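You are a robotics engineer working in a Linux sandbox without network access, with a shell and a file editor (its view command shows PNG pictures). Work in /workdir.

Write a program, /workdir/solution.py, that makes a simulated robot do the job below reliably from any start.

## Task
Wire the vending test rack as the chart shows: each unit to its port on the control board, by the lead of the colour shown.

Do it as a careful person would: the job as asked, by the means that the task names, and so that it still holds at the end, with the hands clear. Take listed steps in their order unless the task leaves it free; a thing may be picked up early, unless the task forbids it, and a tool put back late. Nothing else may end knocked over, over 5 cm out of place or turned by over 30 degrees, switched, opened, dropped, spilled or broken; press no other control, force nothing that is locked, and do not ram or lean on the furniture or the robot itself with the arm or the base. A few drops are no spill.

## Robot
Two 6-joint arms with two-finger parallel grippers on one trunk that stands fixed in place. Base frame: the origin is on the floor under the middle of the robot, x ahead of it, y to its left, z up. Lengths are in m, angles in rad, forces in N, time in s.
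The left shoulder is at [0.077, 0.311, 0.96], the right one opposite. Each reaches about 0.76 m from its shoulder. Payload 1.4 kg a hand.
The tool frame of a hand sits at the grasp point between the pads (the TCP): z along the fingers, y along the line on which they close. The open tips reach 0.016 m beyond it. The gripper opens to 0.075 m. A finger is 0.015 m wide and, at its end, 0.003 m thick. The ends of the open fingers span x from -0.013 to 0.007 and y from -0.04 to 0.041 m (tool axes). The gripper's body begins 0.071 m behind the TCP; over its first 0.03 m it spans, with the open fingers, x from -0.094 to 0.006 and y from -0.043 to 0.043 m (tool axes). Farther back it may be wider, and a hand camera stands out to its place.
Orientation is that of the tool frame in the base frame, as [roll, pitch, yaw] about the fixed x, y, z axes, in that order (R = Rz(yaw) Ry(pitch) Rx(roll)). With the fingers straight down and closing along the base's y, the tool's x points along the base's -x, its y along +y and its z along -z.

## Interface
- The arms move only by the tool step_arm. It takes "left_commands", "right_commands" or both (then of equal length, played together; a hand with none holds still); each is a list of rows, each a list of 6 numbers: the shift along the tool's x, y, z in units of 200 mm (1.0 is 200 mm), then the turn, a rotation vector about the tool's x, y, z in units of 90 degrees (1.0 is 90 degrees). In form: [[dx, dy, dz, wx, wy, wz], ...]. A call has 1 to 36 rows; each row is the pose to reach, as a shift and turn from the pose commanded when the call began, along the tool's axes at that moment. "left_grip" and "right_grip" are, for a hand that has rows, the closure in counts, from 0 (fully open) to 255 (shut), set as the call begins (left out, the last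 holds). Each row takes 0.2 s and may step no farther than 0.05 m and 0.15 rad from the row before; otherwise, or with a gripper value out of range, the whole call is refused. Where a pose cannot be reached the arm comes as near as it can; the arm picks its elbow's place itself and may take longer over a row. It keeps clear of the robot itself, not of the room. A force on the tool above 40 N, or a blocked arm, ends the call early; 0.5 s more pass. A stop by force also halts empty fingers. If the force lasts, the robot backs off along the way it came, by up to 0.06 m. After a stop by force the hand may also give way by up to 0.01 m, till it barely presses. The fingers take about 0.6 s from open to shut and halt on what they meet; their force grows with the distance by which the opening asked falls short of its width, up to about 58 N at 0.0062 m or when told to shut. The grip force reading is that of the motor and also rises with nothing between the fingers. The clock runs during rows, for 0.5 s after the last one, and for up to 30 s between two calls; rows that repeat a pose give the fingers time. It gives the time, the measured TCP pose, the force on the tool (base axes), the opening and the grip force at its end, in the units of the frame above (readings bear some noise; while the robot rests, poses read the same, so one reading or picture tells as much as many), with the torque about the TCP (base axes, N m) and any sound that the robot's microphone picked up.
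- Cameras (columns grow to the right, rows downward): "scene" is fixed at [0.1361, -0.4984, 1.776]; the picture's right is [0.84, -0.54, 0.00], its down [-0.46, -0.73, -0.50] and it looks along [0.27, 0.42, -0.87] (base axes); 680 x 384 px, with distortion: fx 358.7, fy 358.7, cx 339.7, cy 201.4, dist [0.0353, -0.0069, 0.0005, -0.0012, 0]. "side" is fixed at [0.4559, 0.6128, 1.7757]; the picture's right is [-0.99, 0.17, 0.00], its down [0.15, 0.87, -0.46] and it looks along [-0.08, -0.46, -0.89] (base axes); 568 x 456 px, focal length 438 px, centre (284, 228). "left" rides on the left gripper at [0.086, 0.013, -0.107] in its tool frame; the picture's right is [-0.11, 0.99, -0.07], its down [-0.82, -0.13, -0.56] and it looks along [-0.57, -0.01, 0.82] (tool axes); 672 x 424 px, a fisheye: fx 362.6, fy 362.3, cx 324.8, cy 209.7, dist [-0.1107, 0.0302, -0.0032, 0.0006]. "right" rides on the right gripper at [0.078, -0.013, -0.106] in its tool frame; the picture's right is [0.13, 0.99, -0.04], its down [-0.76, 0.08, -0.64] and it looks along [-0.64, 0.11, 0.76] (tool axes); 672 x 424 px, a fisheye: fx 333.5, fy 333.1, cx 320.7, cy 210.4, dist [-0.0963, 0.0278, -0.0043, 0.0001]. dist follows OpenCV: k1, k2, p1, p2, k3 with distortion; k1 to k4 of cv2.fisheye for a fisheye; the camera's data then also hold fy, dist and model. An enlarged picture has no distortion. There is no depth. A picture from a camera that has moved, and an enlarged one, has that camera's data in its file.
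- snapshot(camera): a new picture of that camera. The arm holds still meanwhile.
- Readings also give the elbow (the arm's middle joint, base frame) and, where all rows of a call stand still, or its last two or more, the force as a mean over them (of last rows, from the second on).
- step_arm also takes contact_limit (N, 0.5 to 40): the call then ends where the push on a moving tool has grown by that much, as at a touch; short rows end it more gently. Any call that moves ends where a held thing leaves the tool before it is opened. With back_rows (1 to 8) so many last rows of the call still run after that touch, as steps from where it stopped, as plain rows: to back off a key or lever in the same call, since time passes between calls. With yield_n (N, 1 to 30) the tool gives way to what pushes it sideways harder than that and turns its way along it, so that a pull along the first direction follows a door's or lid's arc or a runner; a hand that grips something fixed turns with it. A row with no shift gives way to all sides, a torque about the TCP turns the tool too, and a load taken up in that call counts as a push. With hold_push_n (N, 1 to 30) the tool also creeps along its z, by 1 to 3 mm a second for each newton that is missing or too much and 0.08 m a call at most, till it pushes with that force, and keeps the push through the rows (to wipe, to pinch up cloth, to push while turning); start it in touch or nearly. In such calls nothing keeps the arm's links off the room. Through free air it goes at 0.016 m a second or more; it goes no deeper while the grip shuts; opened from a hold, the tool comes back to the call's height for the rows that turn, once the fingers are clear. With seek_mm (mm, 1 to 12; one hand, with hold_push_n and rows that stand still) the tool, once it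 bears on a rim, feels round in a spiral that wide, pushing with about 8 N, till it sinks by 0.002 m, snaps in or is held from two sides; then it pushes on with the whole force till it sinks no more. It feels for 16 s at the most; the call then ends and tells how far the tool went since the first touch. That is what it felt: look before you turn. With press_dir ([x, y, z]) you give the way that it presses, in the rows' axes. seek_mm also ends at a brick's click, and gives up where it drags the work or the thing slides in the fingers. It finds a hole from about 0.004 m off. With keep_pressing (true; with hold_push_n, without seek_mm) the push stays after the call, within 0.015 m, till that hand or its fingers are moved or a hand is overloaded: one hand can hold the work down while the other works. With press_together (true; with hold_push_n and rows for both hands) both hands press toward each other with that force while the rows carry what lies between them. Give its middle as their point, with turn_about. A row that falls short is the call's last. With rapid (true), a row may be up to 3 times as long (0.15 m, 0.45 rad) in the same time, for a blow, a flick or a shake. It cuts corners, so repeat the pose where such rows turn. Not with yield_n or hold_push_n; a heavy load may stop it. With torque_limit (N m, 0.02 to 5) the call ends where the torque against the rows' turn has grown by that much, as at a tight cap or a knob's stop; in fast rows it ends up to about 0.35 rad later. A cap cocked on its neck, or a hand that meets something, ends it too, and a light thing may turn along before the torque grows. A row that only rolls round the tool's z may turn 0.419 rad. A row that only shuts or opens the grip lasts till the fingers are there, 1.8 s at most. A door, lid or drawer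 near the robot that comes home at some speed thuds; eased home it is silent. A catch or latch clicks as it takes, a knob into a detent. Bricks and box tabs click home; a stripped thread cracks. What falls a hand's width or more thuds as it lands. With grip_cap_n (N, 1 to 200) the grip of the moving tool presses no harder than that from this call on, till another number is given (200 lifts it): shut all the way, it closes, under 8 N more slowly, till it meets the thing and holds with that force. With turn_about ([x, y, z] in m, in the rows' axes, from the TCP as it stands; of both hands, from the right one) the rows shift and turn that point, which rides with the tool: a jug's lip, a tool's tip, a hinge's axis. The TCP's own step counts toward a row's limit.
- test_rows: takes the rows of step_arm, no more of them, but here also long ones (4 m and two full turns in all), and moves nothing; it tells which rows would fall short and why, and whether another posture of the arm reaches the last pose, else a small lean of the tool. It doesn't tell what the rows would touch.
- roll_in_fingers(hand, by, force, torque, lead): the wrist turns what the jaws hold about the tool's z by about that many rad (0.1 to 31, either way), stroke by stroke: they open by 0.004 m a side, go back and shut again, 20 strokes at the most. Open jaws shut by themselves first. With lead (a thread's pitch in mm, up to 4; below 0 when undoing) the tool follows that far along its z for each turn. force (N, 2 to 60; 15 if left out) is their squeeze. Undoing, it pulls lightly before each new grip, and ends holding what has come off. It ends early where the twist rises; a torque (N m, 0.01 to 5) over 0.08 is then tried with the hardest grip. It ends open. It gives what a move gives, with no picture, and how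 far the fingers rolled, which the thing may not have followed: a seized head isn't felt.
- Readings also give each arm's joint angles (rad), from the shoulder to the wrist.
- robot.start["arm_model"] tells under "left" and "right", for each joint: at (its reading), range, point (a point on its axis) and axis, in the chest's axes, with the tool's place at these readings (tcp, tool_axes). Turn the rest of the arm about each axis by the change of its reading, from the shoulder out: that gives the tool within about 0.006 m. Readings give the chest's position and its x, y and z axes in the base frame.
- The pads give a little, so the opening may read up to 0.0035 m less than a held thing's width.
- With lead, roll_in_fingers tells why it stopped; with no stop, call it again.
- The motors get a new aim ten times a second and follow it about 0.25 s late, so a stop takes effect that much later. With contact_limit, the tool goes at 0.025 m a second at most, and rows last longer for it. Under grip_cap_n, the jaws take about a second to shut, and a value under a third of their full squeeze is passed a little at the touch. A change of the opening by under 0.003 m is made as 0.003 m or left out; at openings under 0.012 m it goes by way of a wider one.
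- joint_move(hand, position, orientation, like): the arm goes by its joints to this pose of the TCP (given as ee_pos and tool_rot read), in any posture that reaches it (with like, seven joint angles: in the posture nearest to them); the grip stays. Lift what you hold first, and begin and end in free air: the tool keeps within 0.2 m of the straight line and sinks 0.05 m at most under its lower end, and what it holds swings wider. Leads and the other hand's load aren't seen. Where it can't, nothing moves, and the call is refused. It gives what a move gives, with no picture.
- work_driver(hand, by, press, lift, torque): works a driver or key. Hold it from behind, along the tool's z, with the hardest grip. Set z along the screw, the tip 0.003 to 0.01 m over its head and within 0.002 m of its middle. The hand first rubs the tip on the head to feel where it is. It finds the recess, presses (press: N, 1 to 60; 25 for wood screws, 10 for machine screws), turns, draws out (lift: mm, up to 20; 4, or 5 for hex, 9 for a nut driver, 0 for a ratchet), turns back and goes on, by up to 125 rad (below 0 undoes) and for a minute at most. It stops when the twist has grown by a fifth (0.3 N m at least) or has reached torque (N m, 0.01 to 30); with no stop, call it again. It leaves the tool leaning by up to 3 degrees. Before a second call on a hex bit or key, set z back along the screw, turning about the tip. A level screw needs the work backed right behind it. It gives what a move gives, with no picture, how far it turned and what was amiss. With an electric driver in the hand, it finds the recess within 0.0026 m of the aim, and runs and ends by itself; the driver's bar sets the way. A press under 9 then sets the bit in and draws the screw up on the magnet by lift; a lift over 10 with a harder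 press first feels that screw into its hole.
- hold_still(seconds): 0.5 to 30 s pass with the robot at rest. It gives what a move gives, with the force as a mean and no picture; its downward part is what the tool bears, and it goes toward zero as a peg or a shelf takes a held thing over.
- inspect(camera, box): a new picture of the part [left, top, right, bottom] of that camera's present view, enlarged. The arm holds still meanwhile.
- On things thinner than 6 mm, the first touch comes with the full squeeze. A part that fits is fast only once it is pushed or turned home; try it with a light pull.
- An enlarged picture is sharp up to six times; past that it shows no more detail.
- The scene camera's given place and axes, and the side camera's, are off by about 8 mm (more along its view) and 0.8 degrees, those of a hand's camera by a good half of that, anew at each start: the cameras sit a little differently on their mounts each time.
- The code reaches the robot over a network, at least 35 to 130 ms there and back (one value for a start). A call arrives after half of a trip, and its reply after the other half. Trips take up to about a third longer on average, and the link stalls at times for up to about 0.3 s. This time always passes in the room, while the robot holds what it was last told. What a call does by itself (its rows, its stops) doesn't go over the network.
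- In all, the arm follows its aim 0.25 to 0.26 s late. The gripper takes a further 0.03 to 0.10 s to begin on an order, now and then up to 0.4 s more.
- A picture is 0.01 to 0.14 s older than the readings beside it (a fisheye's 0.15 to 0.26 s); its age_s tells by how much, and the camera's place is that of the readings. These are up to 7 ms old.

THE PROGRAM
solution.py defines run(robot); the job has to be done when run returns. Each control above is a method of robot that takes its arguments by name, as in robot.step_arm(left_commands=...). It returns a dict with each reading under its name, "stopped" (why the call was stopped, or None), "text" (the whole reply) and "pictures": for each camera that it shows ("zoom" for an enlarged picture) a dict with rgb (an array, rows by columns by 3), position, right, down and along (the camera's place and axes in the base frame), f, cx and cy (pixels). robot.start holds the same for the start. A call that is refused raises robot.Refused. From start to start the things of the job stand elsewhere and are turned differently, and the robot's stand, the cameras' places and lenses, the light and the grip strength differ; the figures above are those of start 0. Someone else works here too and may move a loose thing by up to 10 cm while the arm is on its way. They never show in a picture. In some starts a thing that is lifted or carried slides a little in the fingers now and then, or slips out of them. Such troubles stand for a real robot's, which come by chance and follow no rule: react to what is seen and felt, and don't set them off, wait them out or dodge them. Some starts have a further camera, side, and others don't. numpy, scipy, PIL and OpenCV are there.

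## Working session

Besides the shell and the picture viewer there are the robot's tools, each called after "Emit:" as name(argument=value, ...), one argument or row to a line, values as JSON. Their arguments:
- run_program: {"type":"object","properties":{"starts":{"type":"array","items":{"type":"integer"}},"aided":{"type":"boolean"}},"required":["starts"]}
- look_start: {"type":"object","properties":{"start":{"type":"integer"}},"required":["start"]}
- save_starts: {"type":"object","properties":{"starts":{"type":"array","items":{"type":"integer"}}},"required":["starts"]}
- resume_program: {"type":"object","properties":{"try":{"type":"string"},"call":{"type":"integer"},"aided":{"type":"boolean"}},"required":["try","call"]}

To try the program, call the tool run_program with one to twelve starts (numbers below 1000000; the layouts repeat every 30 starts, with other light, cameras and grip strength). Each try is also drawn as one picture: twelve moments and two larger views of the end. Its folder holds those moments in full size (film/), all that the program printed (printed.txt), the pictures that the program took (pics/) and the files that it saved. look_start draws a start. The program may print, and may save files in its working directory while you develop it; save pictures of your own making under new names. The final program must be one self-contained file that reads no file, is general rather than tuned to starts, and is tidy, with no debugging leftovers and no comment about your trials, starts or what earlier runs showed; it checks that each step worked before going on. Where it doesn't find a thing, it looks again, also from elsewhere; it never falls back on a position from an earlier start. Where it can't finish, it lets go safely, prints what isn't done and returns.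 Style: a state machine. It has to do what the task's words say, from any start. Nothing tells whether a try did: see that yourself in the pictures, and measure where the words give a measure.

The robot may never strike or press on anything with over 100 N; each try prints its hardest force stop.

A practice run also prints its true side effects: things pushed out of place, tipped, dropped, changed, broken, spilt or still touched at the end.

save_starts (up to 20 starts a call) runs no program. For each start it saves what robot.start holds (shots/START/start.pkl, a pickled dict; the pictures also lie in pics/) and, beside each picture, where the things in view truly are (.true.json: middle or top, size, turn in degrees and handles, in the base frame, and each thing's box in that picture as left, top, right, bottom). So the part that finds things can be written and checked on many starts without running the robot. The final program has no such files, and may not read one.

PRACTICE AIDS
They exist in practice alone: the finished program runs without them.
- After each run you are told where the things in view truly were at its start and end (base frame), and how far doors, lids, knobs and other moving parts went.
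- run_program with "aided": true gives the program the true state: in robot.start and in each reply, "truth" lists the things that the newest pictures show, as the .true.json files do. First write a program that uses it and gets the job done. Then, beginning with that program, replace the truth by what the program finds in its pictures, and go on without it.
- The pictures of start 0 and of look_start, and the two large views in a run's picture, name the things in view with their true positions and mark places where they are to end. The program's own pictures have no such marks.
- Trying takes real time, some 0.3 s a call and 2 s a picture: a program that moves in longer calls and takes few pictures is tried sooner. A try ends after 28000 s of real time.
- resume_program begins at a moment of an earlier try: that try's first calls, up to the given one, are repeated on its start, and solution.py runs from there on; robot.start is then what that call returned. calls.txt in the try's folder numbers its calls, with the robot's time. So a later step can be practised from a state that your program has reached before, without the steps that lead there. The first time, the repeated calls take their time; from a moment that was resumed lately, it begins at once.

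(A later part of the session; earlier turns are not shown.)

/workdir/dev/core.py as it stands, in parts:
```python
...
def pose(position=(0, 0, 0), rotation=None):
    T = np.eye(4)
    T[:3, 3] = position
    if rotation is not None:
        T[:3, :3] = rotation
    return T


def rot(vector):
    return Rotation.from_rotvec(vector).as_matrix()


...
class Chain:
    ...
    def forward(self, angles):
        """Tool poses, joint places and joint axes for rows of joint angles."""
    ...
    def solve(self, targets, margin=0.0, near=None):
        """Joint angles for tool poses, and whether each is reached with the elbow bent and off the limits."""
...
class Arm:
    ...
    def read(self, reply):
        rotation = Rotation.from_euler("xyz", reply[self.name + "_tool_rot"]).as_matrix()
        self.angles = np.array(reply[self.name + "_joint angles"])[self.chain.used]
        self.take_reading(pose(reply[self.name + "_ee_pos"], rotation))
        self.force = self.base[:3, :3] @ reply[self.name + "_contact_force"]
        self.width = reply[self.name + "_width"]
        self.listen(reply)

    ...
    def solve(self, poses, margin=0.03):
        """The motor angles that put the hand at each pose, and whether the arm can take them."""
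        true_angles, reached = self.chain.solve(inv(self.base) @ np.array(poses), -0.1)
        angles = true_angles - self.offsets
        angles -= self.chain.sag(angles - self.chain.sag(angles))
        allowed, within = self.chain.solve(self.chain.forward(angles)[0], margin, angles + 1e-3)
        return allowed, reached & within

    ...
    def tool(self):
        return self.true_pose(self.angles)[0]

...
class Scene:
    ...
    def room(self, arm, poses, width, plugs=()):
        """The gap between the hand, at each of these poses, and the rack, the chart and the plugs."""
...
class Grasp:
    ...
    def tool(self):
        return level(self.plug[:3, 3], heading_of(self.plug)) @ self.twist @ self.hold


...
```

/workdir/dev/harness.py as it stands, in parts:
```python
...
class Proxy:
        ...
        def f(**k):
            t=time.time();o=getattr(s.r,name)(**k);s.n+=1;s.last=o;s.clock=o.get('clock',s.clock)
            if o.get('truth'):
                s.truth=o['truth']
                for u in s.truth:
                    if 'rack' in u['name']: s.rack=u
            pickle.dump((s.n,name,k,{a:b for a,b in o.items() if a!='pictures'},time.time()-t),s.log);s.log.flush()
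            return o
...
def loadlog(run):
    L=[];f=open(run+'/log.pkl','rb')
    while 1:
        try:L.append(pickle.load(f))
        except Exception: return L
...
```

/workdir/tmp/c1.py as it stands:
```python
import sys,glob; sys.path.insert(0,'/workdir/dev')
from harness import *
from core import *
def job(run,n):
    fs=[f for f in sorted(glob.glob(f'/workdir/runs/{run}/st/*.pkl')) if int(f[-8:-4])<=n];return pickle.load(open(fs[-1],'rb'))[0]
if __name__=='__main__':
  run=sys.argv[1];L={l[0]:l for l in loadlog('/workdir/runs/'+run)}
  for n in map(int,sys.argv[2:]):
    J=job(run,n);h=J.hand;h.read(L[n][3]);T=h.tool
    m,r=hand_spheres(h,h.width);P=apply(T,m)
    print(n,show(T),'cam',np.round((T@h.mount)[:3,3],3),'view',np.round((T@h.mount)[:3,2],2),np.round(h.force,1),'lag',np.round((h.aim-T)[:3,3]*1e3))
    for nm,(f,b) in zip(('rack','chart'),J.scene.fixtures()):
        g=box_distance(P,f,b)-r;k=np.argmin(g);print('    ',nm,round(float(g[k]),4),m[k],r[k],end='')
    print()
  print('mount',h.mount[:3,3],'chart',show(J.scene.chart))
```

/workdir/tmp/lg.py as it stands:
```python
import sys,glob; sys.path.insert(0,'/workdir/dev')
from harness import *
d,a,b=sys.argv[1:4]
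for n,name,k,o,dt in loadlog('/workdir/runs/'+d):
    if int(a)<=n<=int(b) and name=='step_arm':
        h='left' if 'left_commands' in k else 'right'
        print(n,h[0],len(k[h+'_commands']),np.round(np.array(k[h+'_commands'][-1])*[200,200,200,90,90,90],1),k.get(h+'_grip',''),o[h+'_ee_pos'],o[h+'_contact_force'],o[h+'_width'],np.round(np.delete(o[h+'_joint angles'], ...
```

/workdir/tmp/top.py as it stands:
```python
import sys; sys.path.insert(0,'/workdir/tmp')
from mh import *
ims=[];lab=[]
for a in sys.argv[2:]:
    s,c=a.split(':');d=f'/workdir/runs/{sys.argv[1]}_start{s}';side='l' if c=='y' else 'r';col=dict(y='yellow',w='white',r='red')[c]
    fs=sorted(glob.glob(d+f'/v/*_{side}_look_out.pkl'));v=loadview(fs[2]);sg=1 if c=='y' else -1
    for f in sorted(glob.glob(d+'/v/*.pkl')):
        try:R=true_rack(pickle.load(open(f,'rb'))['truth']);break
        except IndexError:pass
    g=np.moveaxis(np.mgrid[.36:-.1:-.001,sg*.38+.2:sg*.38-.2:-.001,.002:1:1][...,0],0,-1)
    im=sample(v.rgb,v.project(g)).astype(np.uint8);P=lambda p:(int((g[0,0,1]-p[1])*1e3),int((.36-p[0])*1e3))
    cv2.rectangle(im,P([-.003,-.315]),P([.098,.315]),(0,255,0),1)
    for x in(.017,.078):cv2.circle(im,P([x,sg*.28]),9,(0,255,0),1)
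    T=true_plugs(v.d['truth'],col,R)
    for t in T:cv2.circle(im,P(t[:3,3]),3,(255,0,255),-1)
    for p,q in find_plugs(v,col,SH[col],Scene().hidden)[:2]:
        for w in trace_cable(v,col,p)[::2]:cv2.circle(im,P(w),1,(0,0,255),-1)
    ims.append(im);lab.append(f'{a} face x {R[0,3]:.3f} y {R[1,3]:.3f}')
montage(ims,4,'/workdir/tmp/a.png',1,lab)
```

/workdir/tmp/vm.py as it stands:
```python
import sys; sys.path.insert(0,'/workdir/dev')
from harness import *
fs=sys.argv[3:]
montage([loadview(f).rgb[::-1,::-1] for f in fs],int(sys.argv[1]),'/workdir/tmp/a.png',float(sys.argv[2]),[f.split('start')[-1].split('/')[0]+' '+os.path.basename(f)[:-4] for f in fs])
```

Emit:
run_program(
  starts=[8,9,29,11,3,14,15,10,21,26,27],
  aided=true,
)

```text
start 8: the program ran to its end; ended at 142 s after 112 calls; force stops 0; side effects: vr white lead is still touched; picture: runs/025_start8/film.png
truly, at the start (base frame, m): yellow lead middle [0.596, 0.333, 0.745]; yellow plug middle [0.704, 0.33, 0.749], turned -111.0 degrees; yellow plug middle [0.679, 0.264, 0.749], turned -111.0 degrees; blue lead middle [0.325, 0.113, 0.745]; blue plug middle [0.407, 0.146, 0.749], turned -91.0 degrees; blue plug middle [0.406, 0.076, 0.749], turned -91.0 degrees; green lead middle [0.327, -0.118, 0.745]; green plug middle [0.409, -0.084, 0.749], turned -91.0 degrees; green plug middle [0.408, -0.154, 0.749], turned -91.0 degrees; white lead middle [0.583, -0.266, 0.745]; white plug middle [0.689, -0.225, 0.749], turned -87.0 degrees; white plug middle [0.693, -0.295, 0.749], turned -87.0 degrees; red lead middle [0.545, -0.519, 0.742]; red plug middle [0.648, -0.456, 0.749], turned -75.0 degrees; red plug middle [0.666, -0.524, 0.749], turned -75.0 degrees; vending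 test rack middle [0.504, 0.02, 0.805], turned -91.0 degrees
truly, at the end (base frame, m): yellow lead middle [0.482, 0.468, 0.75]; yellow plug middle [0.571, 0.447, 0.749], turned -123.0 degrees; blue lead middle [0.325, 0.113, 0.745]; blue plug middle [0.407, 0.146, 0.749], turned -91.0 degrees; blue plug middle [0.406, 0.076, 0.749], turned -91.0 degrees; green lead middle [0.327, -0.118, 0.745]; green plug middle [0.409, -0.084, 0.749], turned -91.0 degrees; green plug middle [0.408, -0.154, 0.749], turned -91.0 degrees; white lead middle [0.64, -0.261, 0.758]; white plug middle [0.692, -0.228, 0.752], turned 177.0 degrees; white plug middle [0.704, -0.378, 0.749], turned -113.0 degrees; red lead middle [0.545, -0.519, 0.742]; red plug middle [0.648, -0.456, 0.749], turned -75.0 degrees; red plug middle [0.666, -0.524, 0.749], turned -75.0 degrees; wiring chart middle [0.724, 0.017, 0.875], turned -84.0 degrees; vending test rack middle [0.559, 0.032, 0.805], turned -80.0 degrees

start 9: the program ran to its end; ended at 158 s after 121 calls; force stops 0; side effects: none; picture: runs/025_start9/film.png
truly, at the start (base frame, m): yellow lead middle [0.587, 0.338, 0.748]; yellow plug middle [0.693, 0.318, 0.752], turned -120.0 degrees; yellow plug middle [0.658, 0.257, 0.752], turned -120.0 degrees; blue lead middle [0.357, 0.109, 0.748]; blue plug middle [0.443, 0.129, 0.752], turned -100.0 degrees; blue plug middle [0.431, 0.06, 0.752], turned -100.0 degrees; green lead middle [0.343, -0.187, 0.748]; green plug middle [0.405, -0.124, 0.752], turned -68.0 degrees; green plug middle [0.431, -0.189, 0.752], turned -68.0 degrees; white lead middle [0.527, -0.396, 0.748]; white plug middle [0.635, -0.354, 0.752], turned -79.0 degrees; white plug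 middle [0.632, -0.409, 0.752], turned -82.0 degrees; red lead middle [0.534, -0.489, 0.748]; red plug middle [0.653, -0.487, 0.752], turned -101.0 degrees; red plug middle [0.637, -0.553, 0.752], turned -106.0 degrees
truly, at the end (base frame, m): yellow lead middle [0.538, 0.503, 0.695]; yellow plug middle [0.63, 0.416, 0.755], turned -173.0 degrees; yellow plug middle [0.525, 0.512, 0.543], turned 151.0 degrees; blue lead middle [0.357, 0.109, 0.748]; blue plug middle [0.443, 0.129, 0.752], turned -100.0 degrees; blue plug middle [0.431, 0.06, 0.752], turned -100.0 degrees; green lead middle [0.343, -0.187, 0.748]; green plug middle [0.405, -0.124, 0.752], turned -68.0 degrees; green plug middle [0.431, -0.189, 0.752], turned -68.0 degrees; white lead middle [0.485, -0.45, 0.749]; white plug middle [0.598, -0.422, 0.752], turned -91.0 degrees; white plug middle [0.583, -0.454, 0.752], turned -69.0 degrees; red lead middle [0.534, -0.489, 0.748]; red plug middle [0.653, -0.487, 0.752], turned -101.0 degrees; red plug middle [0.637, -0.553, 0.752], turned -106.0 degrees; wiring chart middle [0.72, -0.011, 0.878], turned -92.0 degrees

start 29: the program ran to its end; ended at 139 s after 107 calls; force stops 0; side effects: none; picture: runs/025_start29/film.png
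truly, at the start (base frame, m): yellow lead middle [0.606, 0.246, 0.746]; yellow plug middle [0.67, 0.333, 0.75], turned -55.0 degrees; yellow plug middle [0.71, 0.275, 0.75], turned -55.0 degrees; blue lead middle [0.357, 0.149, 0.746]; blue plug middle [0.436, 0.187, 0.75], turned -88.0 degrees; blue plug middle [0.439, 0.117, 0.75], turned -88.0 degrees; green lead middle [0.338, -0.13, 0.746]; green plug middle [0.414, -0.085, 0.75], turned -82.0 degrees; green plug middle [0.423, -0.154, 0.75], turned -82.0 degrees; white lead middle [0.589, -0.312, 0.746]; white plug middle [0.69, -0.245, 0.75], turned -98.0 degrees; white plug middle [0.68, -0.315, 0.75], turned -99.0 degrees; red lead middle [0.611, -0.511, 0.745]; red plug middle [0.695, -0.424, 0.75], turned -60.0 degrees; red plug middle [0.729, -0.484, 0.75], turned -60.0 degrees; vending test rack middle [0.534, 0.02, 0.806], turned -89.0 degrees
truly, at the end (base frame, m): yellow lead middle [0.603, 0.241, 0.751]; yellow plug middle [0.611, 0.339, 0.752], turned 21.0 degrees; yellow plug middle [0.71, 0.276, 0.75], turned -55.0 degrees; blue lead middle [0.357, 0.149, 0.746]; blue plug middle [0.436, 0.187, 0.75], turned -88.0 degrees; blue plug middle [0.439, 0.117, 0.75], turned -88.0 degrees; green lead middle [0.338, -0.13, 0.746]; green plug middle [0.414, -0.085, 0.75], turned -82.0 degrees; green plug middle [0.423, -0.154, 0.75], turned -82.0 degrees; white lead middle [0.5, -0.451, 0.745]; white plug middle [0.609, -0.405, 0.75], turned -106.0 degrees; white plug middle [0.571, -0.414, 0.751], turned -77.0 degrees; red lead middle [0.611, -0.511, 0.745]; red plug middle [0.695, -0.424, 0.75], turned -60.0 degrees; red plug middle [0.729, -0.484, 0.75], turned -60.0 degrees; wiring chart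 middle [0.738, -0.097, 0.876], turned -81.0 degrees

start 11: the program ran to its end; ended at 137 s after 111 calls; force stops 0; side effects: none; picture: runs/025_start11/film.png
truly, at the start (base frame, m): yellow lead middle [0.599, 0.347, 0.743]; yellow plug middle [0.68, 0.347, 0.748], turned -91.0 degrees; yellow plug middle [0.679, 0.277, 0.748], turned -91.0 degrees; blue lead middle [0.36, 0.035, 0.744]; blue plug middle [0.439, 0.074, 0.748], turned -87.0 degrees; blue plug middle [0.442, 0.004, 0.748], turned -87.0 degrees; green lead middle [0.356, -0.13, 0.744]; green plug middle [0.438, -0.097, 0.748], turned -91.0 degrees; green plug middle [0.436, -0.167, 0.748], turned -91.0 degrees; white lead middle [0.631, -0.279, 0.743]; white plug middle [0.745, -0.282, 0.748], turned -109.0 degrees; white plug middle [0.721, -0.348, 0.748], turned -110.0 degrees; red lead middle [0.614, -0.535, 0.742]; red plug middle [0.698, -0.449, 0.748], turned -61.0 degrees; red plug middle [0.732, -0.51, 0.748], turned -61.0 degrees; vending test rack middle [0.561, 0.005, 0.804], turned -95.0 degrees
truly, at the end (base frame, m): yellow lead middle [0.554, 0.447, 0.744]; yellow plug middle [0.666, 0.416, 0.748], turned -106.0 degrees; yellow plug middle [0.482, 0.345, 0.748], turned -173.0 degrees; blue lead middle [0.36, 0.035, 0.744]; blue plug middle [0.439, 0.074, 0.748], turned -87.0 degrees; blue plug middle [0.442, 0.004, 0.748], turned -87.0 degrees; green lead middle [0.356, -0.13, 0.744]; green plug middle [0.438, -0.097, 0.748], turned -91.0 degrees; green plug middle [0.436, -0.167, 0.748], turned -91.0 degrees; white lead middle [0.656, -0.288, 0.749]; white plug middle [0.745, -0.282, 0.748], turned -109.0 degrees; white plug middle [0.741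, -0.383, 0.748], turned -89.0 degrees; red lead middle [0.614, -0.535, 0.742]; red plug middle [0.698, -0.449, 0.748], turned -61.0 degrees; red plug middle [0.732, -0.51, 0.748], turned -61.0 degrees; wiring chart middle [0.757, -0.026, 0.874], turned -91.0 degrees

start 3: the program ran to its end; ended at 150 s after 118 calls; force stops 0; side effects: none; picture: runs/025_start3/film.png
truly, at the start (base frame, m): yellow lead middle [0.667, 0.417, 0.734]; yellow plug middle [0.774, 0.426, 0.739], turned -104.0 degrees; yellow plug middle [0.758, 0.358, 0.739], turned -104.0 degrees; blue lead middle [0.354, 0.133, 0.734]; blue plug middle [0.436, 0.166, 0.739], turned -92.0 degrees; blue plug middle [0.434, 0.096, 0.739], turned -91.0 degrees; green lead middle [0.341, 0.009, 0.734]; green plug middle [0.427, 0.03, 0.739], turned -100.0 degrees; green plug middle [0.415, -0.039, 0.739], turned -100.0 degrees; white lead middle [0.505, -0.281, 0.734]; white plug middle [0.616, -0.257, 0.739], turned -96.0 degrees; white plug middle [0.609, -0.327, 0.739], turned -96.0 degrees; red lead middle [0.574, -0.451, 0.734]; red plug middle [0.69, -0.418, 0.739], turned -91.0 degrees; red plug middle [0.689, -0.488, 0.739], turned -91.0 degrees; vending test rack middle [0.534, 0.071, 0.794], turned -91.0 degrees
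truly, at the end (base frame, m): yellow lead middle [0.535, 0.444, 0.739]; yellow plug middle [0.617, 0.487, 0.74], turned -86.0 degrees; yellow plug middle [0.5, 0.526, 0.739], turned 40.0 degrees; blue lead middle [0.354, 0.133, 0.734]; blue plug middle [0.436, 0.166, 0.739], turned -92.0 degrees; blue plug middle [0.434, 0.096, 0.739], turned -91.0 degrees; green lead middle [0.341, 0.009, 0.734]; green plug middle [0.427, 0.03, 0.739], turned -100.0 degrees; green plug middle [0.415, -0.039, 0.739], turned -100.0 degrees; white lead middle [0.514, -0.382, 0.737]; white plug middle [0.603, -0.353, 0.739], turned -76.0 degrees; white plug middle [0.608, -0.327, 0.739], turned -42.0 degrees; red lead middle [0.574, -0.451, 0.734]; red plug middle [0.69, -0.418, 0.739], turned -91.0 degrees; red plug middle [0.689, -0.488, 0.739], turned -91.0 degrees; vending test rack middle [0.534, 0.071, 0.794], turned -91.0 degrees

start 14: the program ran to its end; ended at 148 s after 119 calls; force stops 0; side effects: none; picture: runs/025_start14/film.png
truly, at the start (base frame, m): yellow lead middle [0.502, 0.372, 0.745]; yellow plug middle [0.577, 0.45, 0.749], turned -62.0 degrees; yellow plug middle [0.609, 0.388, 0.749], turned -62.0 degrees; blue lead middle [0.328, 0.125, 0.744]; blue plug middle [0.408, 0.161, 0.749], turned -89.0 degrees; blue plug middle [0.409, 0.091, 0.749], turned -89.0 degrees; green lead middle [0.329, -0.066, 0.744]; green plug middle [0.409, -0.027, 0.749], turned -87.0 degrees; green plug middle [0.412, -0.097, 0.749], turned -87.0 degrees; white lead middle [0.618, -0.308, 0.744]; white plug middle [0.731, -0.302, 0.749], turned -105.0 degrees; white plug middle [0.713, -0.369, 0.749], turned -105.0 degrees; red lead middle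 [0.556, -0.517, 0.735]; red plug middle [0.65, -0.446, 0.748], turned -68.0 degrees; red plug middle [0.677, -0.51, 0.749], turned -68.0 degrees
truly, at the end (base frame, m): yellow lead middle [0.555, 0.402, 0.745]; yellow plug middle [0.616, 0.494, 0.749], turned -49.0 degrees; yellow plug middle [0.601, 0.452, 0.752], turned -98.0 degrees; blue lead middle [0.328, 0.125, 0.744]; blue plug middle [0.408, 0.161, 0.749], turned -89.0 degrees; blue plug middle [0.409, 0.091, 0.749], turned -89.0 degrees; green lead middle [0.329, -0.066, 0.744]; green plug middle [0.409, -0.027, 0.749], turned -87.0 degrees; green plug middle [0.412, -0.097, 0.749], turned -87.0 degrees; white lead middle [0.489, -0.472, 0.74]; white plug middle [0.579, -0.408, 0.749], turned -75.0 degrees; white plug middle [0.608, -0.489, 0.749], turned -85.0 degrees; red lead middle [0.556, -0.517, 0.734]; red plug middle [0.65, -0.445, 0.749], turned -68.0 degrees; red plug middle [0.677, -0.51, 0.749], turned -68.0 degrees; vending test rack middle [0.525, 0.016, 0.804], turned -91.0 degrees

start 15: the program ran to its end; ended at 139 s after 106 calls; force stops 0; side effects: none; picture: runs/025_start15/film.png
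truly, at the start (base frame, m): yellow lead middle [0.562, 0.346, 0.744]; yellow plug middle [0.628, 0.431, 0.749], turned -57.0 degrees; yellow plug middle [0.666, 0.373, 0.749], turned -57.0 degrees; blue lead middle [0.312, 0.168, 0.744]; blue plug middle [0.398, 0.189, 0.749], turned -100.0 degrees; blue plug middle [0.386, 0.12, 0.749], turned -100.0 degrees; green lead middle [0.331, -0.028, 0.744]; green plug middle [0.419, -0.023, 0.749], turned -110.0 degrees; green plug middle [0.396, -0.089, 0.749], turned -110.0 degrees; white lead middle [0.627, -0.281, 0.746]; white plug middle [0.739, -0.242, 0.749], turned -98.0 degrees; white plug middle [0.73, -0.312, 0.749], turned -98.0 degrees; red lead middle [0.594, -0.343, 0.744]; red plug middle [0.713, -0.364, 0.749], turned -117.0 degrees; red plug middle [0.682, -0.427, 0.749], turned -117.0 degrees
truly, at the end (base frame, m): yellow lead middle [0.57, 0.378, 0.757]; yellow plug middle [0.628, 0.432, 0.749], turned -58.0 degrees; yellow plug middle [0.66, 0.408, 0.756], turned 24.0 degrees; blue lead middle [0.312, 0.168, 0.744]; blue plug middle [0.398, 0.189, 0.749], turned -100.0 degrees; blue plug middle [0.386, 0.12, 0.749], turned -100.0 degrees; green lead middle [0.331, -0.028, 0.744]; green plug middle [0.419, -0.023, 0.749], turned -110.0 degrees; green plug middle [0.396, -0.089, 0.749], turned -110.0 degrees; white lead middle [0.627, -0.281, 0.746]; white plug middle [0.739, -0.242, 0.749], turned -97.0 degrees; white plug middle [0.73, -0.312, 0.749], turned -98.0 degrees; red lead middle [0.594, -0.343, 0.744]; red plug middle [0.713, -0.364, 0.749], turned -117.0 degrees; red plug middle [0.682, -0.427, 0.749], turned -117.0 degrees; wiring chart middle [0.74, 0.032, 0.875], turned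 -84.0 degrees

start 10: the program ran to its end; ended at 116 s after 94 calls; force stops 0; side effects: none; picture: runs/025_start10/film.png
truly, at the start (base frame, m): yellow lead middle [0.515, 0.428, 0.746]; yellow plug middle [0.623, 0.438, 0.751], turned -104.0 degrees; yellow plug middle [0.606, 0.37, 0.751], turned -104.0 degrees; blue lead middle [0.331, 0.155, 0.747]; blue plug middle [0.411, 0.194, 0.751], turned -87.0 degrees; blue plug middle [0.414, 0.124, 0.751], turned -87.0 degrees; green lead middle [0.351, -0.072, 0.747]; green plug middle [0.43, -0.033, 0.751], turned -87.0 degrees; green plug middle [0.434, -0.102, 0.751], turned -87.0 degrees; white lead middle [0.634, -0.291, 0.746]; white plug middle [0.739, -0.248, 0.751], turned -85.0 degrees; white plug middle [0.745, -0.317, 0.751], turned -85.0 degrees; red lead middle [0.64, -0.5, 0.745]; red plug middle [0.734, -0.425, 0.751], turned -68.0 degrees; red plug middle [0.761, -0.489, 0.751], turned -68.0 degrees
truly, at the end (base frame, m): yellow lead middle [0.456, 0.486, 0.746]; yellow plug middle [0.554, 0.493, 0.751], turned -109.0 degrees; yellow plug middle [0.558, 0.457, 0.751], turned -86.0 degrees; blue lead middle [0.331, 0.155, 0.747]; blue plug middle [0.411, 0.194, 0.751], turned -87.0 degrees; blue plug middle [0.414, 0.124, 0.751], turned -87.0 degrees; green lead middle [0.351, -0.072, 0.747]; green plug middle [0.43, -0.033, 0.751], turned -87.0 degrees; green plug middle [0.434, -0.102, 0.751], turned -87.0 degrees; white lead middle [0.67, -0.31, 0.749]; white plug middle [0.776, -0.286, 0.757], turned -72.0 degrees; white plug middle [0.756, -0.325, 0.751], turned -80.0 degrees; red lead middle [0.64, -0.5, 0.745]; red plug middle [0.734, -0.425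, 0.751], turned -68.0 degrees; red plug middle [0.761, -0.489, 0.751], turned -68.0 degrees; wiring chart middle [0.727, 0.088, 0.877], turned -89.0 degrees

start 21: the program ran to its end; ended at 142 s after 114 calls; force stops 0; side effects: none; picture: runs/025_start21/film.png
truly, at the start (base frame, m): yellow lead middle [0.577, 0.395, 0.737]; yellow plug middle [0.678, 0.434, 0.741], turned -88.0 degrees; yellow plug middle [0.68, 0.364, 0.741], turned -88.0 degrees; blue lead middle [0.373, 0.077, 0.737]; blue plug middle [0.457, 0.106, 0.741], turned -95.0 degrees; blue plug middle [0.451, 0.036, 0.741], turned -94.0 degrees; green lead middle [0.379, -0.048, 0.737]; green plug middle [0.463, -0.019, 0.741], turned -94.0 degrees; green plug middle [0.457, -0.089, 0.741], turned -94.0 degrees; white lead middle [0.623, -0.291, 0.737]; white plug middle [0.736, -0.253, 0.741], turned -103.0 degrees; white plug middle [0.72, -0.322, 0.741], turned -103.0 degrees; red lead middle [0.645, -0.505, 0.728]; red plug middle [0.706, -0.402, 0.741], turned -47.0 degrees; red plug middle [0.754, -0.453, 0.741], turned -47.0 degrees; vending test rack middle [0.566, 0.047, 0.797], turned -84.0 degrees
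truly, at the end (base frame, m): yellow lead middle [0.509, 0.516, 0.742]; yellow plug middle [0.615, 0.512, 0.741], turned -111.0 degrees; yellow plug middle [0.594, 0.474, 0.749], turned -94.0 degrees; blue lead middle [0.373, 0.077, 0.737]; blue plug middle [0.457, 0.106, 0.741], turned -95.0 degrees; blue plug middle [0.451, 0.036, 0.741], turned -94.0 degrees; green lead middle [0.379, -0.048, 0.737]; green plug middle [0.463, -0.019, 0.741], turned -94.0 degrees; green plug middle [0.457, -0.089, 0.741], turned -94.0 degrees; white lead middle [0.57, -0.413, 0.736]; white plug middle [0.579, -0.295, 0.741], turned -52.0 degrees; white plug middle [0.692, -0.377, 0.741], turned -75.0 degrees; red lead middle [0.645, -0.505, 0.728]; red plug middle [0.706, -0.402, 0.741], turned -47.0 degrees; red plug middle [0.754, -0.453, 0.741], turned -47.0 degrees; wiring chart middle [0.764, -0.004, 0.867], turned -82.0 degrees

start 26: the program ran to its end; ended at 156 s after 120 calls; force stops 0; side effects: none; picture: runs/025_start26/film.png
truly, at the start (base frame, m): yellow lead middle [0.626, 0.195, 0.751]; yellow plug middle [0.713, 0.258, 0.755], turned -73.0 degrees; yellow plug middle [0.734, 0.191, 0.755], turned -73.0 degrees; blue lead middle [0.354, 0.032, 0.751]; blue plug middle [0.427, 0.082, 0.755], turned -80.0 degrees; blue plug middle [0.44, 0.013, 0.755], turned -80.0 degrees; green lead middle [0.334, -0.17, 0.751]; green plug middle [0.412, -0.128, 0.755], turned -85.0 degrees; green plug middle [0.418, -0.198, 0.755], turned -85.0 degrees; white lead middle [0.553, -0.396, 0.75]; white plug middle [0.672, -0.394, 0.755], turned -118.0 degrees; white plug middle [0.639, -0.456, 0.755], turned -118.0 degrees; red lead middle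 [0.587, -0.487, 0.75]; red plug middle [0.712, -0.485, 0.755], turned -112.0 degrees; red plug middle [0.686, -0.55, 0.755], turned -112.0 degrees
truly, at the end (base frame, m): yellow lead middle [0.515, 0.439, 0.692]; yellow plug middle [0.612, 0.374, 0.758], turned 87.0 degrees; yellow plug middle [0.506, 0.465, 0.536], turned -83.0 degrees; blue lead middle [0.354, 0.032, 0.751]; blue plug middle [0.427, 0.082, 0.755], turned -80.0 degrees; blue plug middle [0.44, 0.013, 0.755], turned -80.0 degrees; green lead middle [0.334, -0.17, 0.751]; green plug middle [0.412, -0.128, 0.755], turned -85.0 degrees; green plug middle [0.418, -0.198, 0.755], turned -85.0 degrees; white lead middle [0.526, -0.511, 0.755]; white plug middle [0.605, -0.472, 0.759], turned -101.0 degrees; white plug middle [0.619, -0.451, 0.755], turned -56.0 degrees; red lead middle [0.587, -0.489, 0.75]; red plug middle [0.711, -0.485, 0.755], turned -110.0 degrees; red plug middle [0.686, -0.55, 0.755], turned -112.0 degrees; wiring chart middle [0.722, -0.107, 0.881], turned -95.0 degrees

start 27: the program ran to its end; ended at 109 s after 86 calls; force stops 0; side effects: none; picture: runs/025_start27/film.png
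truly, at the start (base frame, m): yellow lead middle [0.605, 0.262, 0.75]; yellow plug middle [0.708, 0.295, 0.755], turned -91.0 degrees; yellow plug middle [0.707, 0.225, 0.755], turned -91.0 degrees; blue lead middle [0.366, -0.018, 0.751]; blue plug middle [0.454, -0.018, 0.755], turned -113.0 degrees; blue plug middle [0.426, -0.082, 0.755], turned -113.0 degrees; green lead middle [0.34, -0.228, 0.751]; green plug middle [0.429, -0.231, 0.755], turned -115.0 degrees; green plug middle [0.399, -0.294, 0.755], turned -115.0 degrees; white lead middle [0.396, -0.446, 0.75]; white plug middle [0.506, -0.473, 0.755], turned -122.0 degrees; white plug middle [0.469, -0.533, 0.755], turned -122.0 degrees; red lead middle [0.491, -0.583, 0.75]; red plug middle [0.607, -0.549, 0.755], turned -90.0 degrees; red plug middle [0.607, -0.618, 0.755], turned -90.0 degrees
truly, at the end (base frame, m): yellow lead middle [0.542, 0.361, 0.751]; yellow plug middle [0.644, 0.347, 0.755], turned -118.0 degrees; yellow plug middle [0.633, 0.312, 0.755], turned -97.0 degrees; blue lead middle [0.366, -0.018, 0.751]; blue plug middle [0.454, -0.018, 0.755], turned -113.0 degrees; blue plug middle [0.426, -0.082, 0.755], turned -113.0 degrees; green lead middle [0.34, -0.228, 0.751]; green plug middle [0.429, -0.231, 0.755], turned -115.0 degrees; green plug middle [0.399, -0.294, 0.755], turned -115.0 degrees; white lead middle [0.47, -0.441, 0.754]; white plug middle [0.581, -0.518, 0.755], turned -131.0 degrees; white plug middle [0.472, -0.541, 0.755], turned -136.0 degrees; red lead middle [0.491, -0.586, 0.75]; red plug middle [0.607, -0.549, 0.755], turned -87.0 degrees; red plug middle [0.607, -0.618, 0.755], turned -90.0 degrees; wiring chart middle [0.73, -0.124, 0.881],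 turned -94.0 degrees
```

```bash
cd /workdir && for s in 8 9 29 11 3 14 15 10 21 26 27; do echo "== $s: $(grep -E '^\[|TUG' runs/025_start$s/out.txt | sed -E 's/.*rt=[0-9]+ //' | awk '{printf "%s ", substr($1,1,3) ($1=="TUG"?substr($2,1,1):"")}' | sed 's/CAL STU SUR//; s/CHO LOC PLA//g') $(grep centre_c runs/025_start$s/out.txt | cut -c21- | tr '\n' ' ')"; grep -E '^pull|^   F|Error' runs/025_start$s/out.txt | awk '/^pull/{printf "%s %s; ",$1,$2} /^   F/{printf "%s:%d ",$2,$4} /Error/{print}'; echo; done
```

```text
== 8:   PIC TUGy  PIC TUGw  True [-3.1 -2.9  7.9] True [-9.9 -2.1  8.7] 
pull False; 6:3 8:38 pull2 True; pull False; 6:5 8:6 8:2 10:5 12:7 12:2 14:12 14:11 14:4 16:17 16:17 16:3 18:6 18:0 20:6 20:6 pull2 False; 
== 9:   PIC WIT  PIC TUGy  PIC TUGw  True [ 1.4  0.6 -3.2] True [ 5.3 -0.1 -4. ] 
pull False; 6:-1 8:1 10:2 12:3 14:4 16:14 16:19 16:23 16:89 pull2 True; pull True; 
== 29:   PIC TUGy  PIC TUGw  True [-2.8  1.6 -6.1] True [ 3.6  3.5 -4.5] 
pull False; 6:8 6:4 8:7 8:5 10:12 10:16 10:4 12:8 12:2 14:7 14:6 14:4 16:12 16:7 16:8 16:7 pull2 False; pull True; 
== 11:   PIC TUGy  PIC TUGw  True [-2.3 -7.   7.7] False [0. 0. 0.] 
pull True; pull False; 6:4 8:2 10:5 12:3 14:19 14:15 14:5 16:2 18:10 18:2 pull2 False; 
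== 3:   DRA  PIC TUGy  PIC TUGw  True [ 0.3 -2.2 -0.8] True [-1.9  7.9 -0.3] 
pull True; pull False; 6:4 8:5 10:6 12:8 12:8 12:9 12:14 12:50 pull2 True; 
== 14:   PIC TUGy  PIC TUGw  True [-2.1 -6.8  8.1] True [-4.5  1.9  2.1] 
pull False; 6:7 6:6 6:6 8:8 8:6 8:5 10:10 10:5 12:10 12:3 14:5 16:10 16:44 pull2 True; pull False; 6:5 8:7 8:3 10:6 12:9 12:5 14:11 14:9 14:6 14:0 16:2 18:150 pull2 True; 
== 15:   PIC TUGy  PIC WIT  PIC WIT  PIC WIT CHO  True [6.  1.3 0.4] True [-1.3  3.9 -4.3] 
pull False; 6:2 8:8 8:5 10:12 10:8 10:7 10:4 12:1 14:3 16:10 16:0 18:11 18:4 20:-1 pull2 False; 
== 10:   PIC TUGy  PIC TUGw  True [-4.6  0.9  3.1] True [ 2.4 -4.  -3.5] 
pull True; pull False; 6:5 8:1 10:3 12:9 12:2 14:47 pull2 False; 
== 21:   PIC TUGy  PIC WIT  PIC WIT  PIC TUGw  True [-2.1  8.   6.3] True [  5.4  -2.2 -10.2] 
pull False; 6:4 8:3 10:2 12:2 14:7 14:4 16:14 16:146 pull2 True; pull True; 
== 26:   PIC WIT  PIC TUGy  PIC TUGw  True [ 2.6  3.1 -7.3] True [ 2.7  0.6 -5.6] 
pull False; 6:5 8:4 10:5 12:14 12:10 12:9 12:3 14:6 14:0 16:7 16:1 18:14 18:7 18:7 18:23 18:90 pull2 True; pull True; 
== 27:   PIC TUGy  PIC TUGw  True [3.4 2.  1. ] False [0. 0. 0.] 
pull True; pull True; 
```

```bash
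cd /workdir && sed -i 's/T=true_plugs(v.d\[.truth.\],col,R)/T=[]/' tmp/top.py && python tmp/top.py 025 14:w 15:w 15:y 10:w 21:w 26:y 27:y 27:w
```

```text
(no output)
```

View /workdir/tmp/a.png

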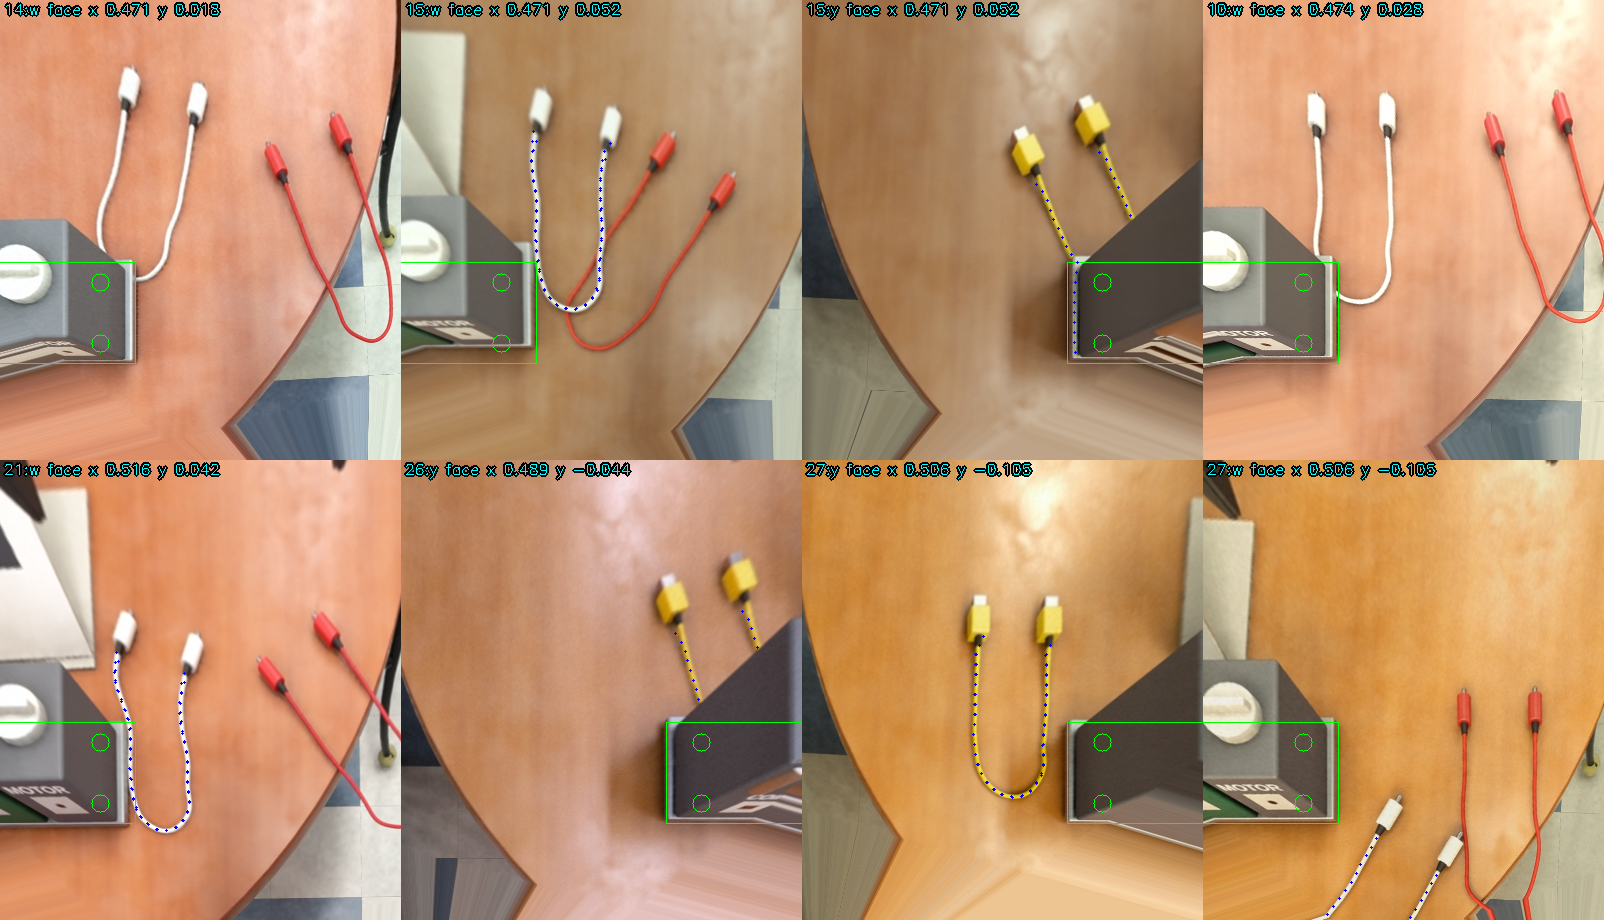

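```bash
cd /workdir
for s in 15 21 9 26; do echo == $s; grep -B5 WITHDRAW runs/025_start$s/out.txt | grep -E "confirm|PICK|WITH|plan_grasp \(" | cut -c1-200; done; grep -A22 "TUG white" runs/025_start8/out.txt | grep pull | cut -c1-200; cat tmp/cc.py
```

```text
== 15
      plan_grasp (twist  rpy[-13.   0.  24.] hold [-10.9   0.   10.4] rpy[180.  43. 180.] open 0.036 plug [ 236.6 -325.4    7.1] rpy[ -0.2  -1.7 -14.9], [-13.  26.  45.] rpy[0. 0. 0.]) 
[85] t=107 rt=7 PICK white C 
      confirm ([ 243.6 -323.5    7.2] rpy[ -4.5  -1.6 -14.9], 0.84) 
      confirm ([ 241.8 -323.5    7.1] rpy[ -1.1  -1.3 -15. ], 0.77) 
[90] t=114 rt=15 WITHDRAW white C 
      plan_grasp (twist  rpy[ 0.  0. 24.] hold [-10.9   0.   10.4] rpy[180.  43. 180.] open 0.036 plug [ 234.  -326.6    6.4] rpy[  0.   -1.3 -15.1], [-13.  26.  45.] rpy[0. 0. 0.]) 
[94] t=120 rt=21 PICK white C 
      confirm ([ 244.3 -326.5    8.6] rpy[  2.9  -2.3 -15.6], 0.83) 
[97] t=125 rt=25 WITHDRAW white C 
      plan_grasp (twist  rpy[ 0.  0. 24.] hold [-10.9   0.   10.4] rpy[180.  43. 180.] open 0.036 plug [ 233.3 -324.7    6.5] rpy[ -0.7  -1.7 -14.8], [-13.  26.  45.] rpy[0. 0. 0.]) 
[101] t=131 rt=30 PICK white C 
      confirm ([ 245.5 -326.5   10. ] rpy[  4.   -1.7 -14.9], 0.83) 
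[104] t=136 rt=35 WITHDRAW white C 
== 21
      plan_grasp (twist  rpy[ 0.  0. 12.] hold [-11.7   0.    9.6] rpy[180.  47. 180.] open 0.036 plug [ 168.1 -372.8    7.6] rpy[ -0.3  -2.8 -18.1], [ -70. -300.    7.] rpy[  0.    0.  -14.3]) 
[79] t=97 rt=6 PICK white None 
      confirm ([ 160.7 -372.1    8.8] rpy[  0.6  -1.5 -18.7], 0.71) 
[82] t=102 rt=10 WITHDRAW white None 
      plan_grasp (twist  rpy[ 0.  0. 12.] hold [-11.7   0.    9.6] rpy[180.  47. 180.] open 0.036 plug [ 169.8 -370.7    8.4] rpy[ -0.2  -3.6 -18.1], [ -70. -300.    7.] rpy[  0.    0.  -14.3]) 
[86] t=108 rt=15 PICK white None 
      confirm ([ 157.5 -371.7    6.8] rpy[ -4.1  -0.9 -18.4], 0.75) 
      confirm ([ 159.4 -374.8    4.8] rpy[ -0.1  -0.9 -18.7], 0.30) 
[91] t=114 rt=21 WITHDRAW white None 
== 9
      plan_grasp (twist  rpy[  0.   0. -12.] hold [-10.3   0.   11. ] rpy[180.  40. 180.] open 0.040 plug [184.9 320.9   6.3] rpy[  3.    2.3 -28. ], [-70. 300.   7.] rpy[ 0.   0.  14.3]) 
[52] t=68 rt=16 PICK yellow None 
      confirm ([194.5 321.    3.6] rpy[  0.1  -0.3 -28.8], 0.83) 
[55] t=73 rt=19 WITHDRAW yellow None 
== 26
      plan_grasp (twist  rpy[  0.   0. -45.] hold [-11.7   0.    9.6] rpy[180.  47. 180.] open 0.040 plug [209.2 317.6   9.7] rpy[ 3.5  0.8 19.4], [-70. 300.   7.] rpy[ 0.   0.  14.3]) 
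[45] t=60 rt=5 PICK yellow None 
      confirm ([210.7 314.5   1.8] rpy[ 0.2  1.  18.1], 0.96) 
      confirm ([211.2 314.6   3.7] rpy[ 0.4  0.6 17.7], 0.83) 
[52] t=68 rt=14 WITHDRAW yellow None 
pull False [ 184.  -282.5   97.3] rpy[ 161.6   34.5 -167.3] ([0.504, 0.02, 0.805], -91.0, 0)
pull2 False [ 172.  -262.6  146.4] rpy[ 166.7   35.9 -171.2] ([0.504, 0.02, 0.805], -91.0, 0)
import sys,re,glob,numpy as np
nums=lambda s:[float(x) for x in re.findall(r'-?\d+\.\d*',s)]
for p in sys.argv[1:]:
  for d in sorted(glob.glob(f'/workdir/runs/{p}*'),key=lambda d:int(d.split('start')[1])):
    C=[];H={0:[],1:[]}
    for l in open(d+'/out.txt'):
        m=re.match(r'\[(\d+)\] t=(\d+) rt=(\d+) (\w+) (\w+) (\w+)',l)
        if m:col=m[5]
        if 'centre_camera' in l:C.append(l.split('camera')[1].strip())
        if 'measure_hold True' in l:H[col not in('blue','yellow')].append(nums(l)[1:4])
    print(d.split('start')[1],*[f'{c} hold {np.round(np.median(H[k],0),1)}' for k,c in enumerate(C)],sep='\t')
```

```bash
cd /workdir && cat > tmp/lag.py <<'E'
import sys; sys.path.insert(0,'/workdir/tmp')
from c1 import *
def track(run,a,b):
    n0=max(int(f[-8:-4]) for f in glob.glob(f'/workdir/runs/{run}/st/*.pkl') if int(f[-8:-4])<=a);J=job(run,a)
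    for h in J.hands:h.snaps=0
    for n,name,k,o,dt in loadlog('/workdir/runs/'+run):
        if n0<n<=b and name=='step_arm':
            h=J.hands['right_commands' in k];r=np.array(k[h.name+'_commands'][-1])
            C=h.chain.forward(h.command[None])[0][0]@pose(r[:3]*.2,rot(r[3:]*np.pi/2));h.read(o);q0=h.command
            h.command=h.angles.copy() if o['stopped'] else h.chain.solve(C,-.2,h.angles)[0][0]
            yield n,J,h,k,q0
if __name__=='__main__':
  for n,J,h,k,q0 in track(sys.argv[1],int(sys.argv[2]),int(sys.argv[3])):
    print(n,h.name[0],len(k[h.name+'_commands']),np.round(h.tool[:3,3]*1e3,1),'lag',np.round((h.aim-h.tool)[:3,3]*1e3,1),np.round((h.command-h.angles)*1e3).astype(int),'dq',np.round((h.command-q0)*1e3).astype(int),np.round(h.force),h.width,'room %.3f'%J.scene.room(h,[h.tool],h.width)[0])
E
python tmp/lag.py 025_start15 85 90; python tmp/lag.py 025_start15 94 97; python tmp/lag.py 025_start21 79 82; python tmp/lag.py 025_start21 86 91; python tmp/lag.py 025_start9 52 55;  python tmp/lag.py 025_start26 45 52
```

```text
86 r 12 [ 231.3 -324.2   78.4] lag [ -5.8  -0.6 -16.2] [  0   3  45 -23   4  -4] dq [    8   746     5 -1103    56  -260] [-13.  -2.   2.] 0.0361 room 0.007
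88 r 4 [ 236.8 -322.6   38.1] lag [ -7.7  -0.4 -12.2] [ 2  0 32  2 11 -7] dq [  4 114 -94  -6   4   0] [-8. -1.  1.] 0.0361 room 0.008
90 r 3 [ 239.1 -323.1   33.2] lag [-13.7   0.3 -24.5] [ 4 15 35 12 13 -5] dq [  2   7  50 -50   6  -1] [ 2. -0.  3.] 0.0359 room 0.008
95 r 12 [ 221.7 -326.3   62.3] lag [ 1.6 -2.  -0.6] [ -5  18 -32  12  -9  -5] dq [ -56  821 -168 -967 -148 -152] [-4.  1. -0.] 0.0359 room 0.022
97 r 3 [ 220.3 -327.7   17.4] lag [-0.7 -1.1 -2.1] [-3 -1 10 -6 -5 -1] dq [  -2  131 -102   13   -1    6] [-6.  2.  1.] 0.0359 room 0.021
80 r 9 [ 157.6 -366.9   62.7] lag [-1.2 -4.7 -0.5] [-8 -2  5 -1 -1  5] dq [ -46  451   35 -879   22   58] [-11.   1.   2.] 0.0359 room 0.032
82 r 3 [ 144.4 -373.2   27.2] lag [ 3.4 -2.   8.3] [-2 -9 -6 -1  2  5] dq [  -6  -13  134 -119    6   13] [ 2. -0. -1.] 0.0359 room 0.019
87 r 9 [ 157.1 -364.4   65.6] lag [ 1.1 -5.1 -2.5] [ -7  16 -21   3   1  -1] dq [ -42  463    6 -862   25   61] [-5.  1.  0.] 0.0359 room 0.030
89 r 4 [ 145.7 -372.9   27.6] lag [ 1.1 -2.4  4. ] [-2 -4 -6  5  4  0] dq [ -11  -28  188 -161    0    0] [15. -1. -4.] 0.0359 room 0.019
91 r 2 [ 148.3 -371.6   26.6] lag [-1.2 -1.3 -5.9] [ -1   6  11 -17   3  -1] dq [  4  18  11 -34   1   0] [-4. -0.  2.] 0.0359 room 0.017
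53 l 9 [178.1 327.5  67.3] lag [-1.  -0.  -5.1] [-1  7  4 -4 -6 -7] dq [ 266  432   -7 -564 -268 -170] [14.  3. -0.] 0.04 room 0.027
55 l 4 [178.9 325.8  18.4] lag [-1.7 -0.3 -2.2] [  0 -20  48 -23  -2   0] dq [   2  178 -189   57   -9  -19] [ 6.  0. -3.] 0.04 room 0.022
46 l 8 [198.1 320.1  63. ] lag [0.5 2.5 1.3] [ -5   7 -20  16  -5  -4] dq [-103  264  385 -785 -380 -398] [14.  0. -1.] 0.04 room 0.028
48 l 4 [200.3 319.4  33.4] lag [ 0.5  2.4 -2.2] [ -6  10 -11   2 -11  -8] dq [ -2  79 -27 -44 -20 -23] [-3. -0.  0.] 0.04 room 0.017
50 l 3 [202.9 319.4  14.2] lag [-1.5  2.7 -3.3] [-5  4  3 -1 -5 -2] dq [ -2  47 -12 -34 -11  -9] [2. 0. 0.] 0.04 room 0.006
51 l 2 [200.8 319.1  10.4] lag [-1.6  3.6 -0.5] [-6  2 -6 14 -1  2] dq [ 0 -8 16 -3  7  7] [ 4. -0.  0.] 0.04 room 0.003
52 l 3 [200.5 319.5  10.6] lag [-1.2  3.1 -0.7] [-5  3 -8 15  1  1] dq [0 0 0 0 0 0] [-1. -1. -0.] 0.0294 room 0.003
```

```bash
cd /workdir && python tmp/c1.py 025_start15 86 88 90; python tmp/lg.py 025_start15 84 91; python tmp/vm.py 3 0.75 runs/025_start15/v/008[79]*.pkl runs/025_start15/v/0096*.pkl; cat tmp/cc2.py
```

```text
86 [ 231.3 -324.2   78.4] rpy[-162.2   43.1 -158.9] cam [ 0.095 -0.341  0.099] view [ 0.95  0.21 -0.23] [-13.   -1.5   2.4] lag [-251.   20.  282.]
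     rack 0.0191 [ 0.0946 -0.0026 -0.1277] 0.024     chart 0.0069 [-0.094   0.0431 -0.07  ] 0.0
88 [ 236.8 -322.6   38.1] rpy[-162.7   42.9 -159.2] cam [ 0.1   -0.34   0.059] view [ 0.95  0.21 -0.23] [-8.1 -1.1  1.5] lag [-257.   19.  322.]
     rack 0.0103 [ 0.071  -0.002  -0.1283] 0.021     chart 0.0079 [-0.072  0.022 -0.093] 0.024
90 [ 239.1 -323.1   33.2] rpy[-161.8   43.9 -158.6] cam [ 0.102 -0.34   0.051] view [ 0.95  0.21 -0.22] [ 2.1 -0.4  2.7] lag [-14.   0. -25.]
     rack 0.0109 [ 0.071  -0.002  -0.1283] 0.021     chart 0.0078 [-0.072  0.022 -0.093] 0.024
mount [ 0.0837 -0.0005 -0.1111] chart [145.9 -32.2   2. ] rpy[-0.3 30.2 -3.7]
84 r 10 [-220.6  209.7  -29.5   -6.    -6.2   -5.4] 0 [0.4953, -0.2535, 1.1064] [4.3, 0.9, 0.8] 0.075 [ 0.1   0.53  0.65  1.44  1.56 -0.  ]  
86 r 12 [-72.1 -17.  368.7   5.4 -19.7 -14.6] 133 [0.7416, -0.2383, 0.8437] [-12.7, -3.2, 2.4] 0.0361 [ 0.12  1.26  0.6   0.38  1.62 -0.25]  
88 r 4 [23.6  9.5 26.5 -0.1  0.8 -0.2]  [0.7474, -0.2358, 0.8035] [-7.9, -2.1, 1.5] 0.0361 [ 0.12  1.38  0.52  0.35  1.61 -0.25]  
90 r 3 [14.8  4.7  8.9  0.1  0.5 -0.1]  [0.7496, -0.2359, 0.799] [2.1, -0.1, 2.7] 0.0359 [ 0.12  1.37  0.57  0.28  1.62 -0.25]  
91 r 3 [0. 0. 0. 0. 0. 0.] 85 [0.7472, -0.2379, 0.7961] [2.4, 0.0, 1.4] 0.0499 [ 0.12  1.36  0.59  0.28  1.62 -0.25]  
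import sys; sys.path.insert(0,'/workdir/tmp')
from c1 import *
ims=[];lab=[]
for run,k in (('023_start0',1),('023_start29',1),('023_start11',0),('023_start11',1),('023_start5',1),('023_start19',0)):
    J=job(run,40);h=J.hands[k];V=[loadview(f) for f in sorted(glob.glob(f'/workdir/runs/{run}/v/*_{h.name[0]}_calibrate.pkl'))]
    im=np.dstack([np.max([v.rgb.max(2) for v in V],0)]*3).astype(np.uint8);v=V[0]
    for m,c in((h.given_mount,(255,0,0)),(h.mount,(0,255,0))):
        v.camera=m
        for p in v.project(FINGERTIPS):cv2.circle(im,(int(p[0]),int(p[1])),3,c,-1)
    ims.append(im[::-1,::-1][60:380,120:560].copy());lab.append(run+h.name)
montage(ims,3,'/workdir/tmp/a.png',1,lab)
```

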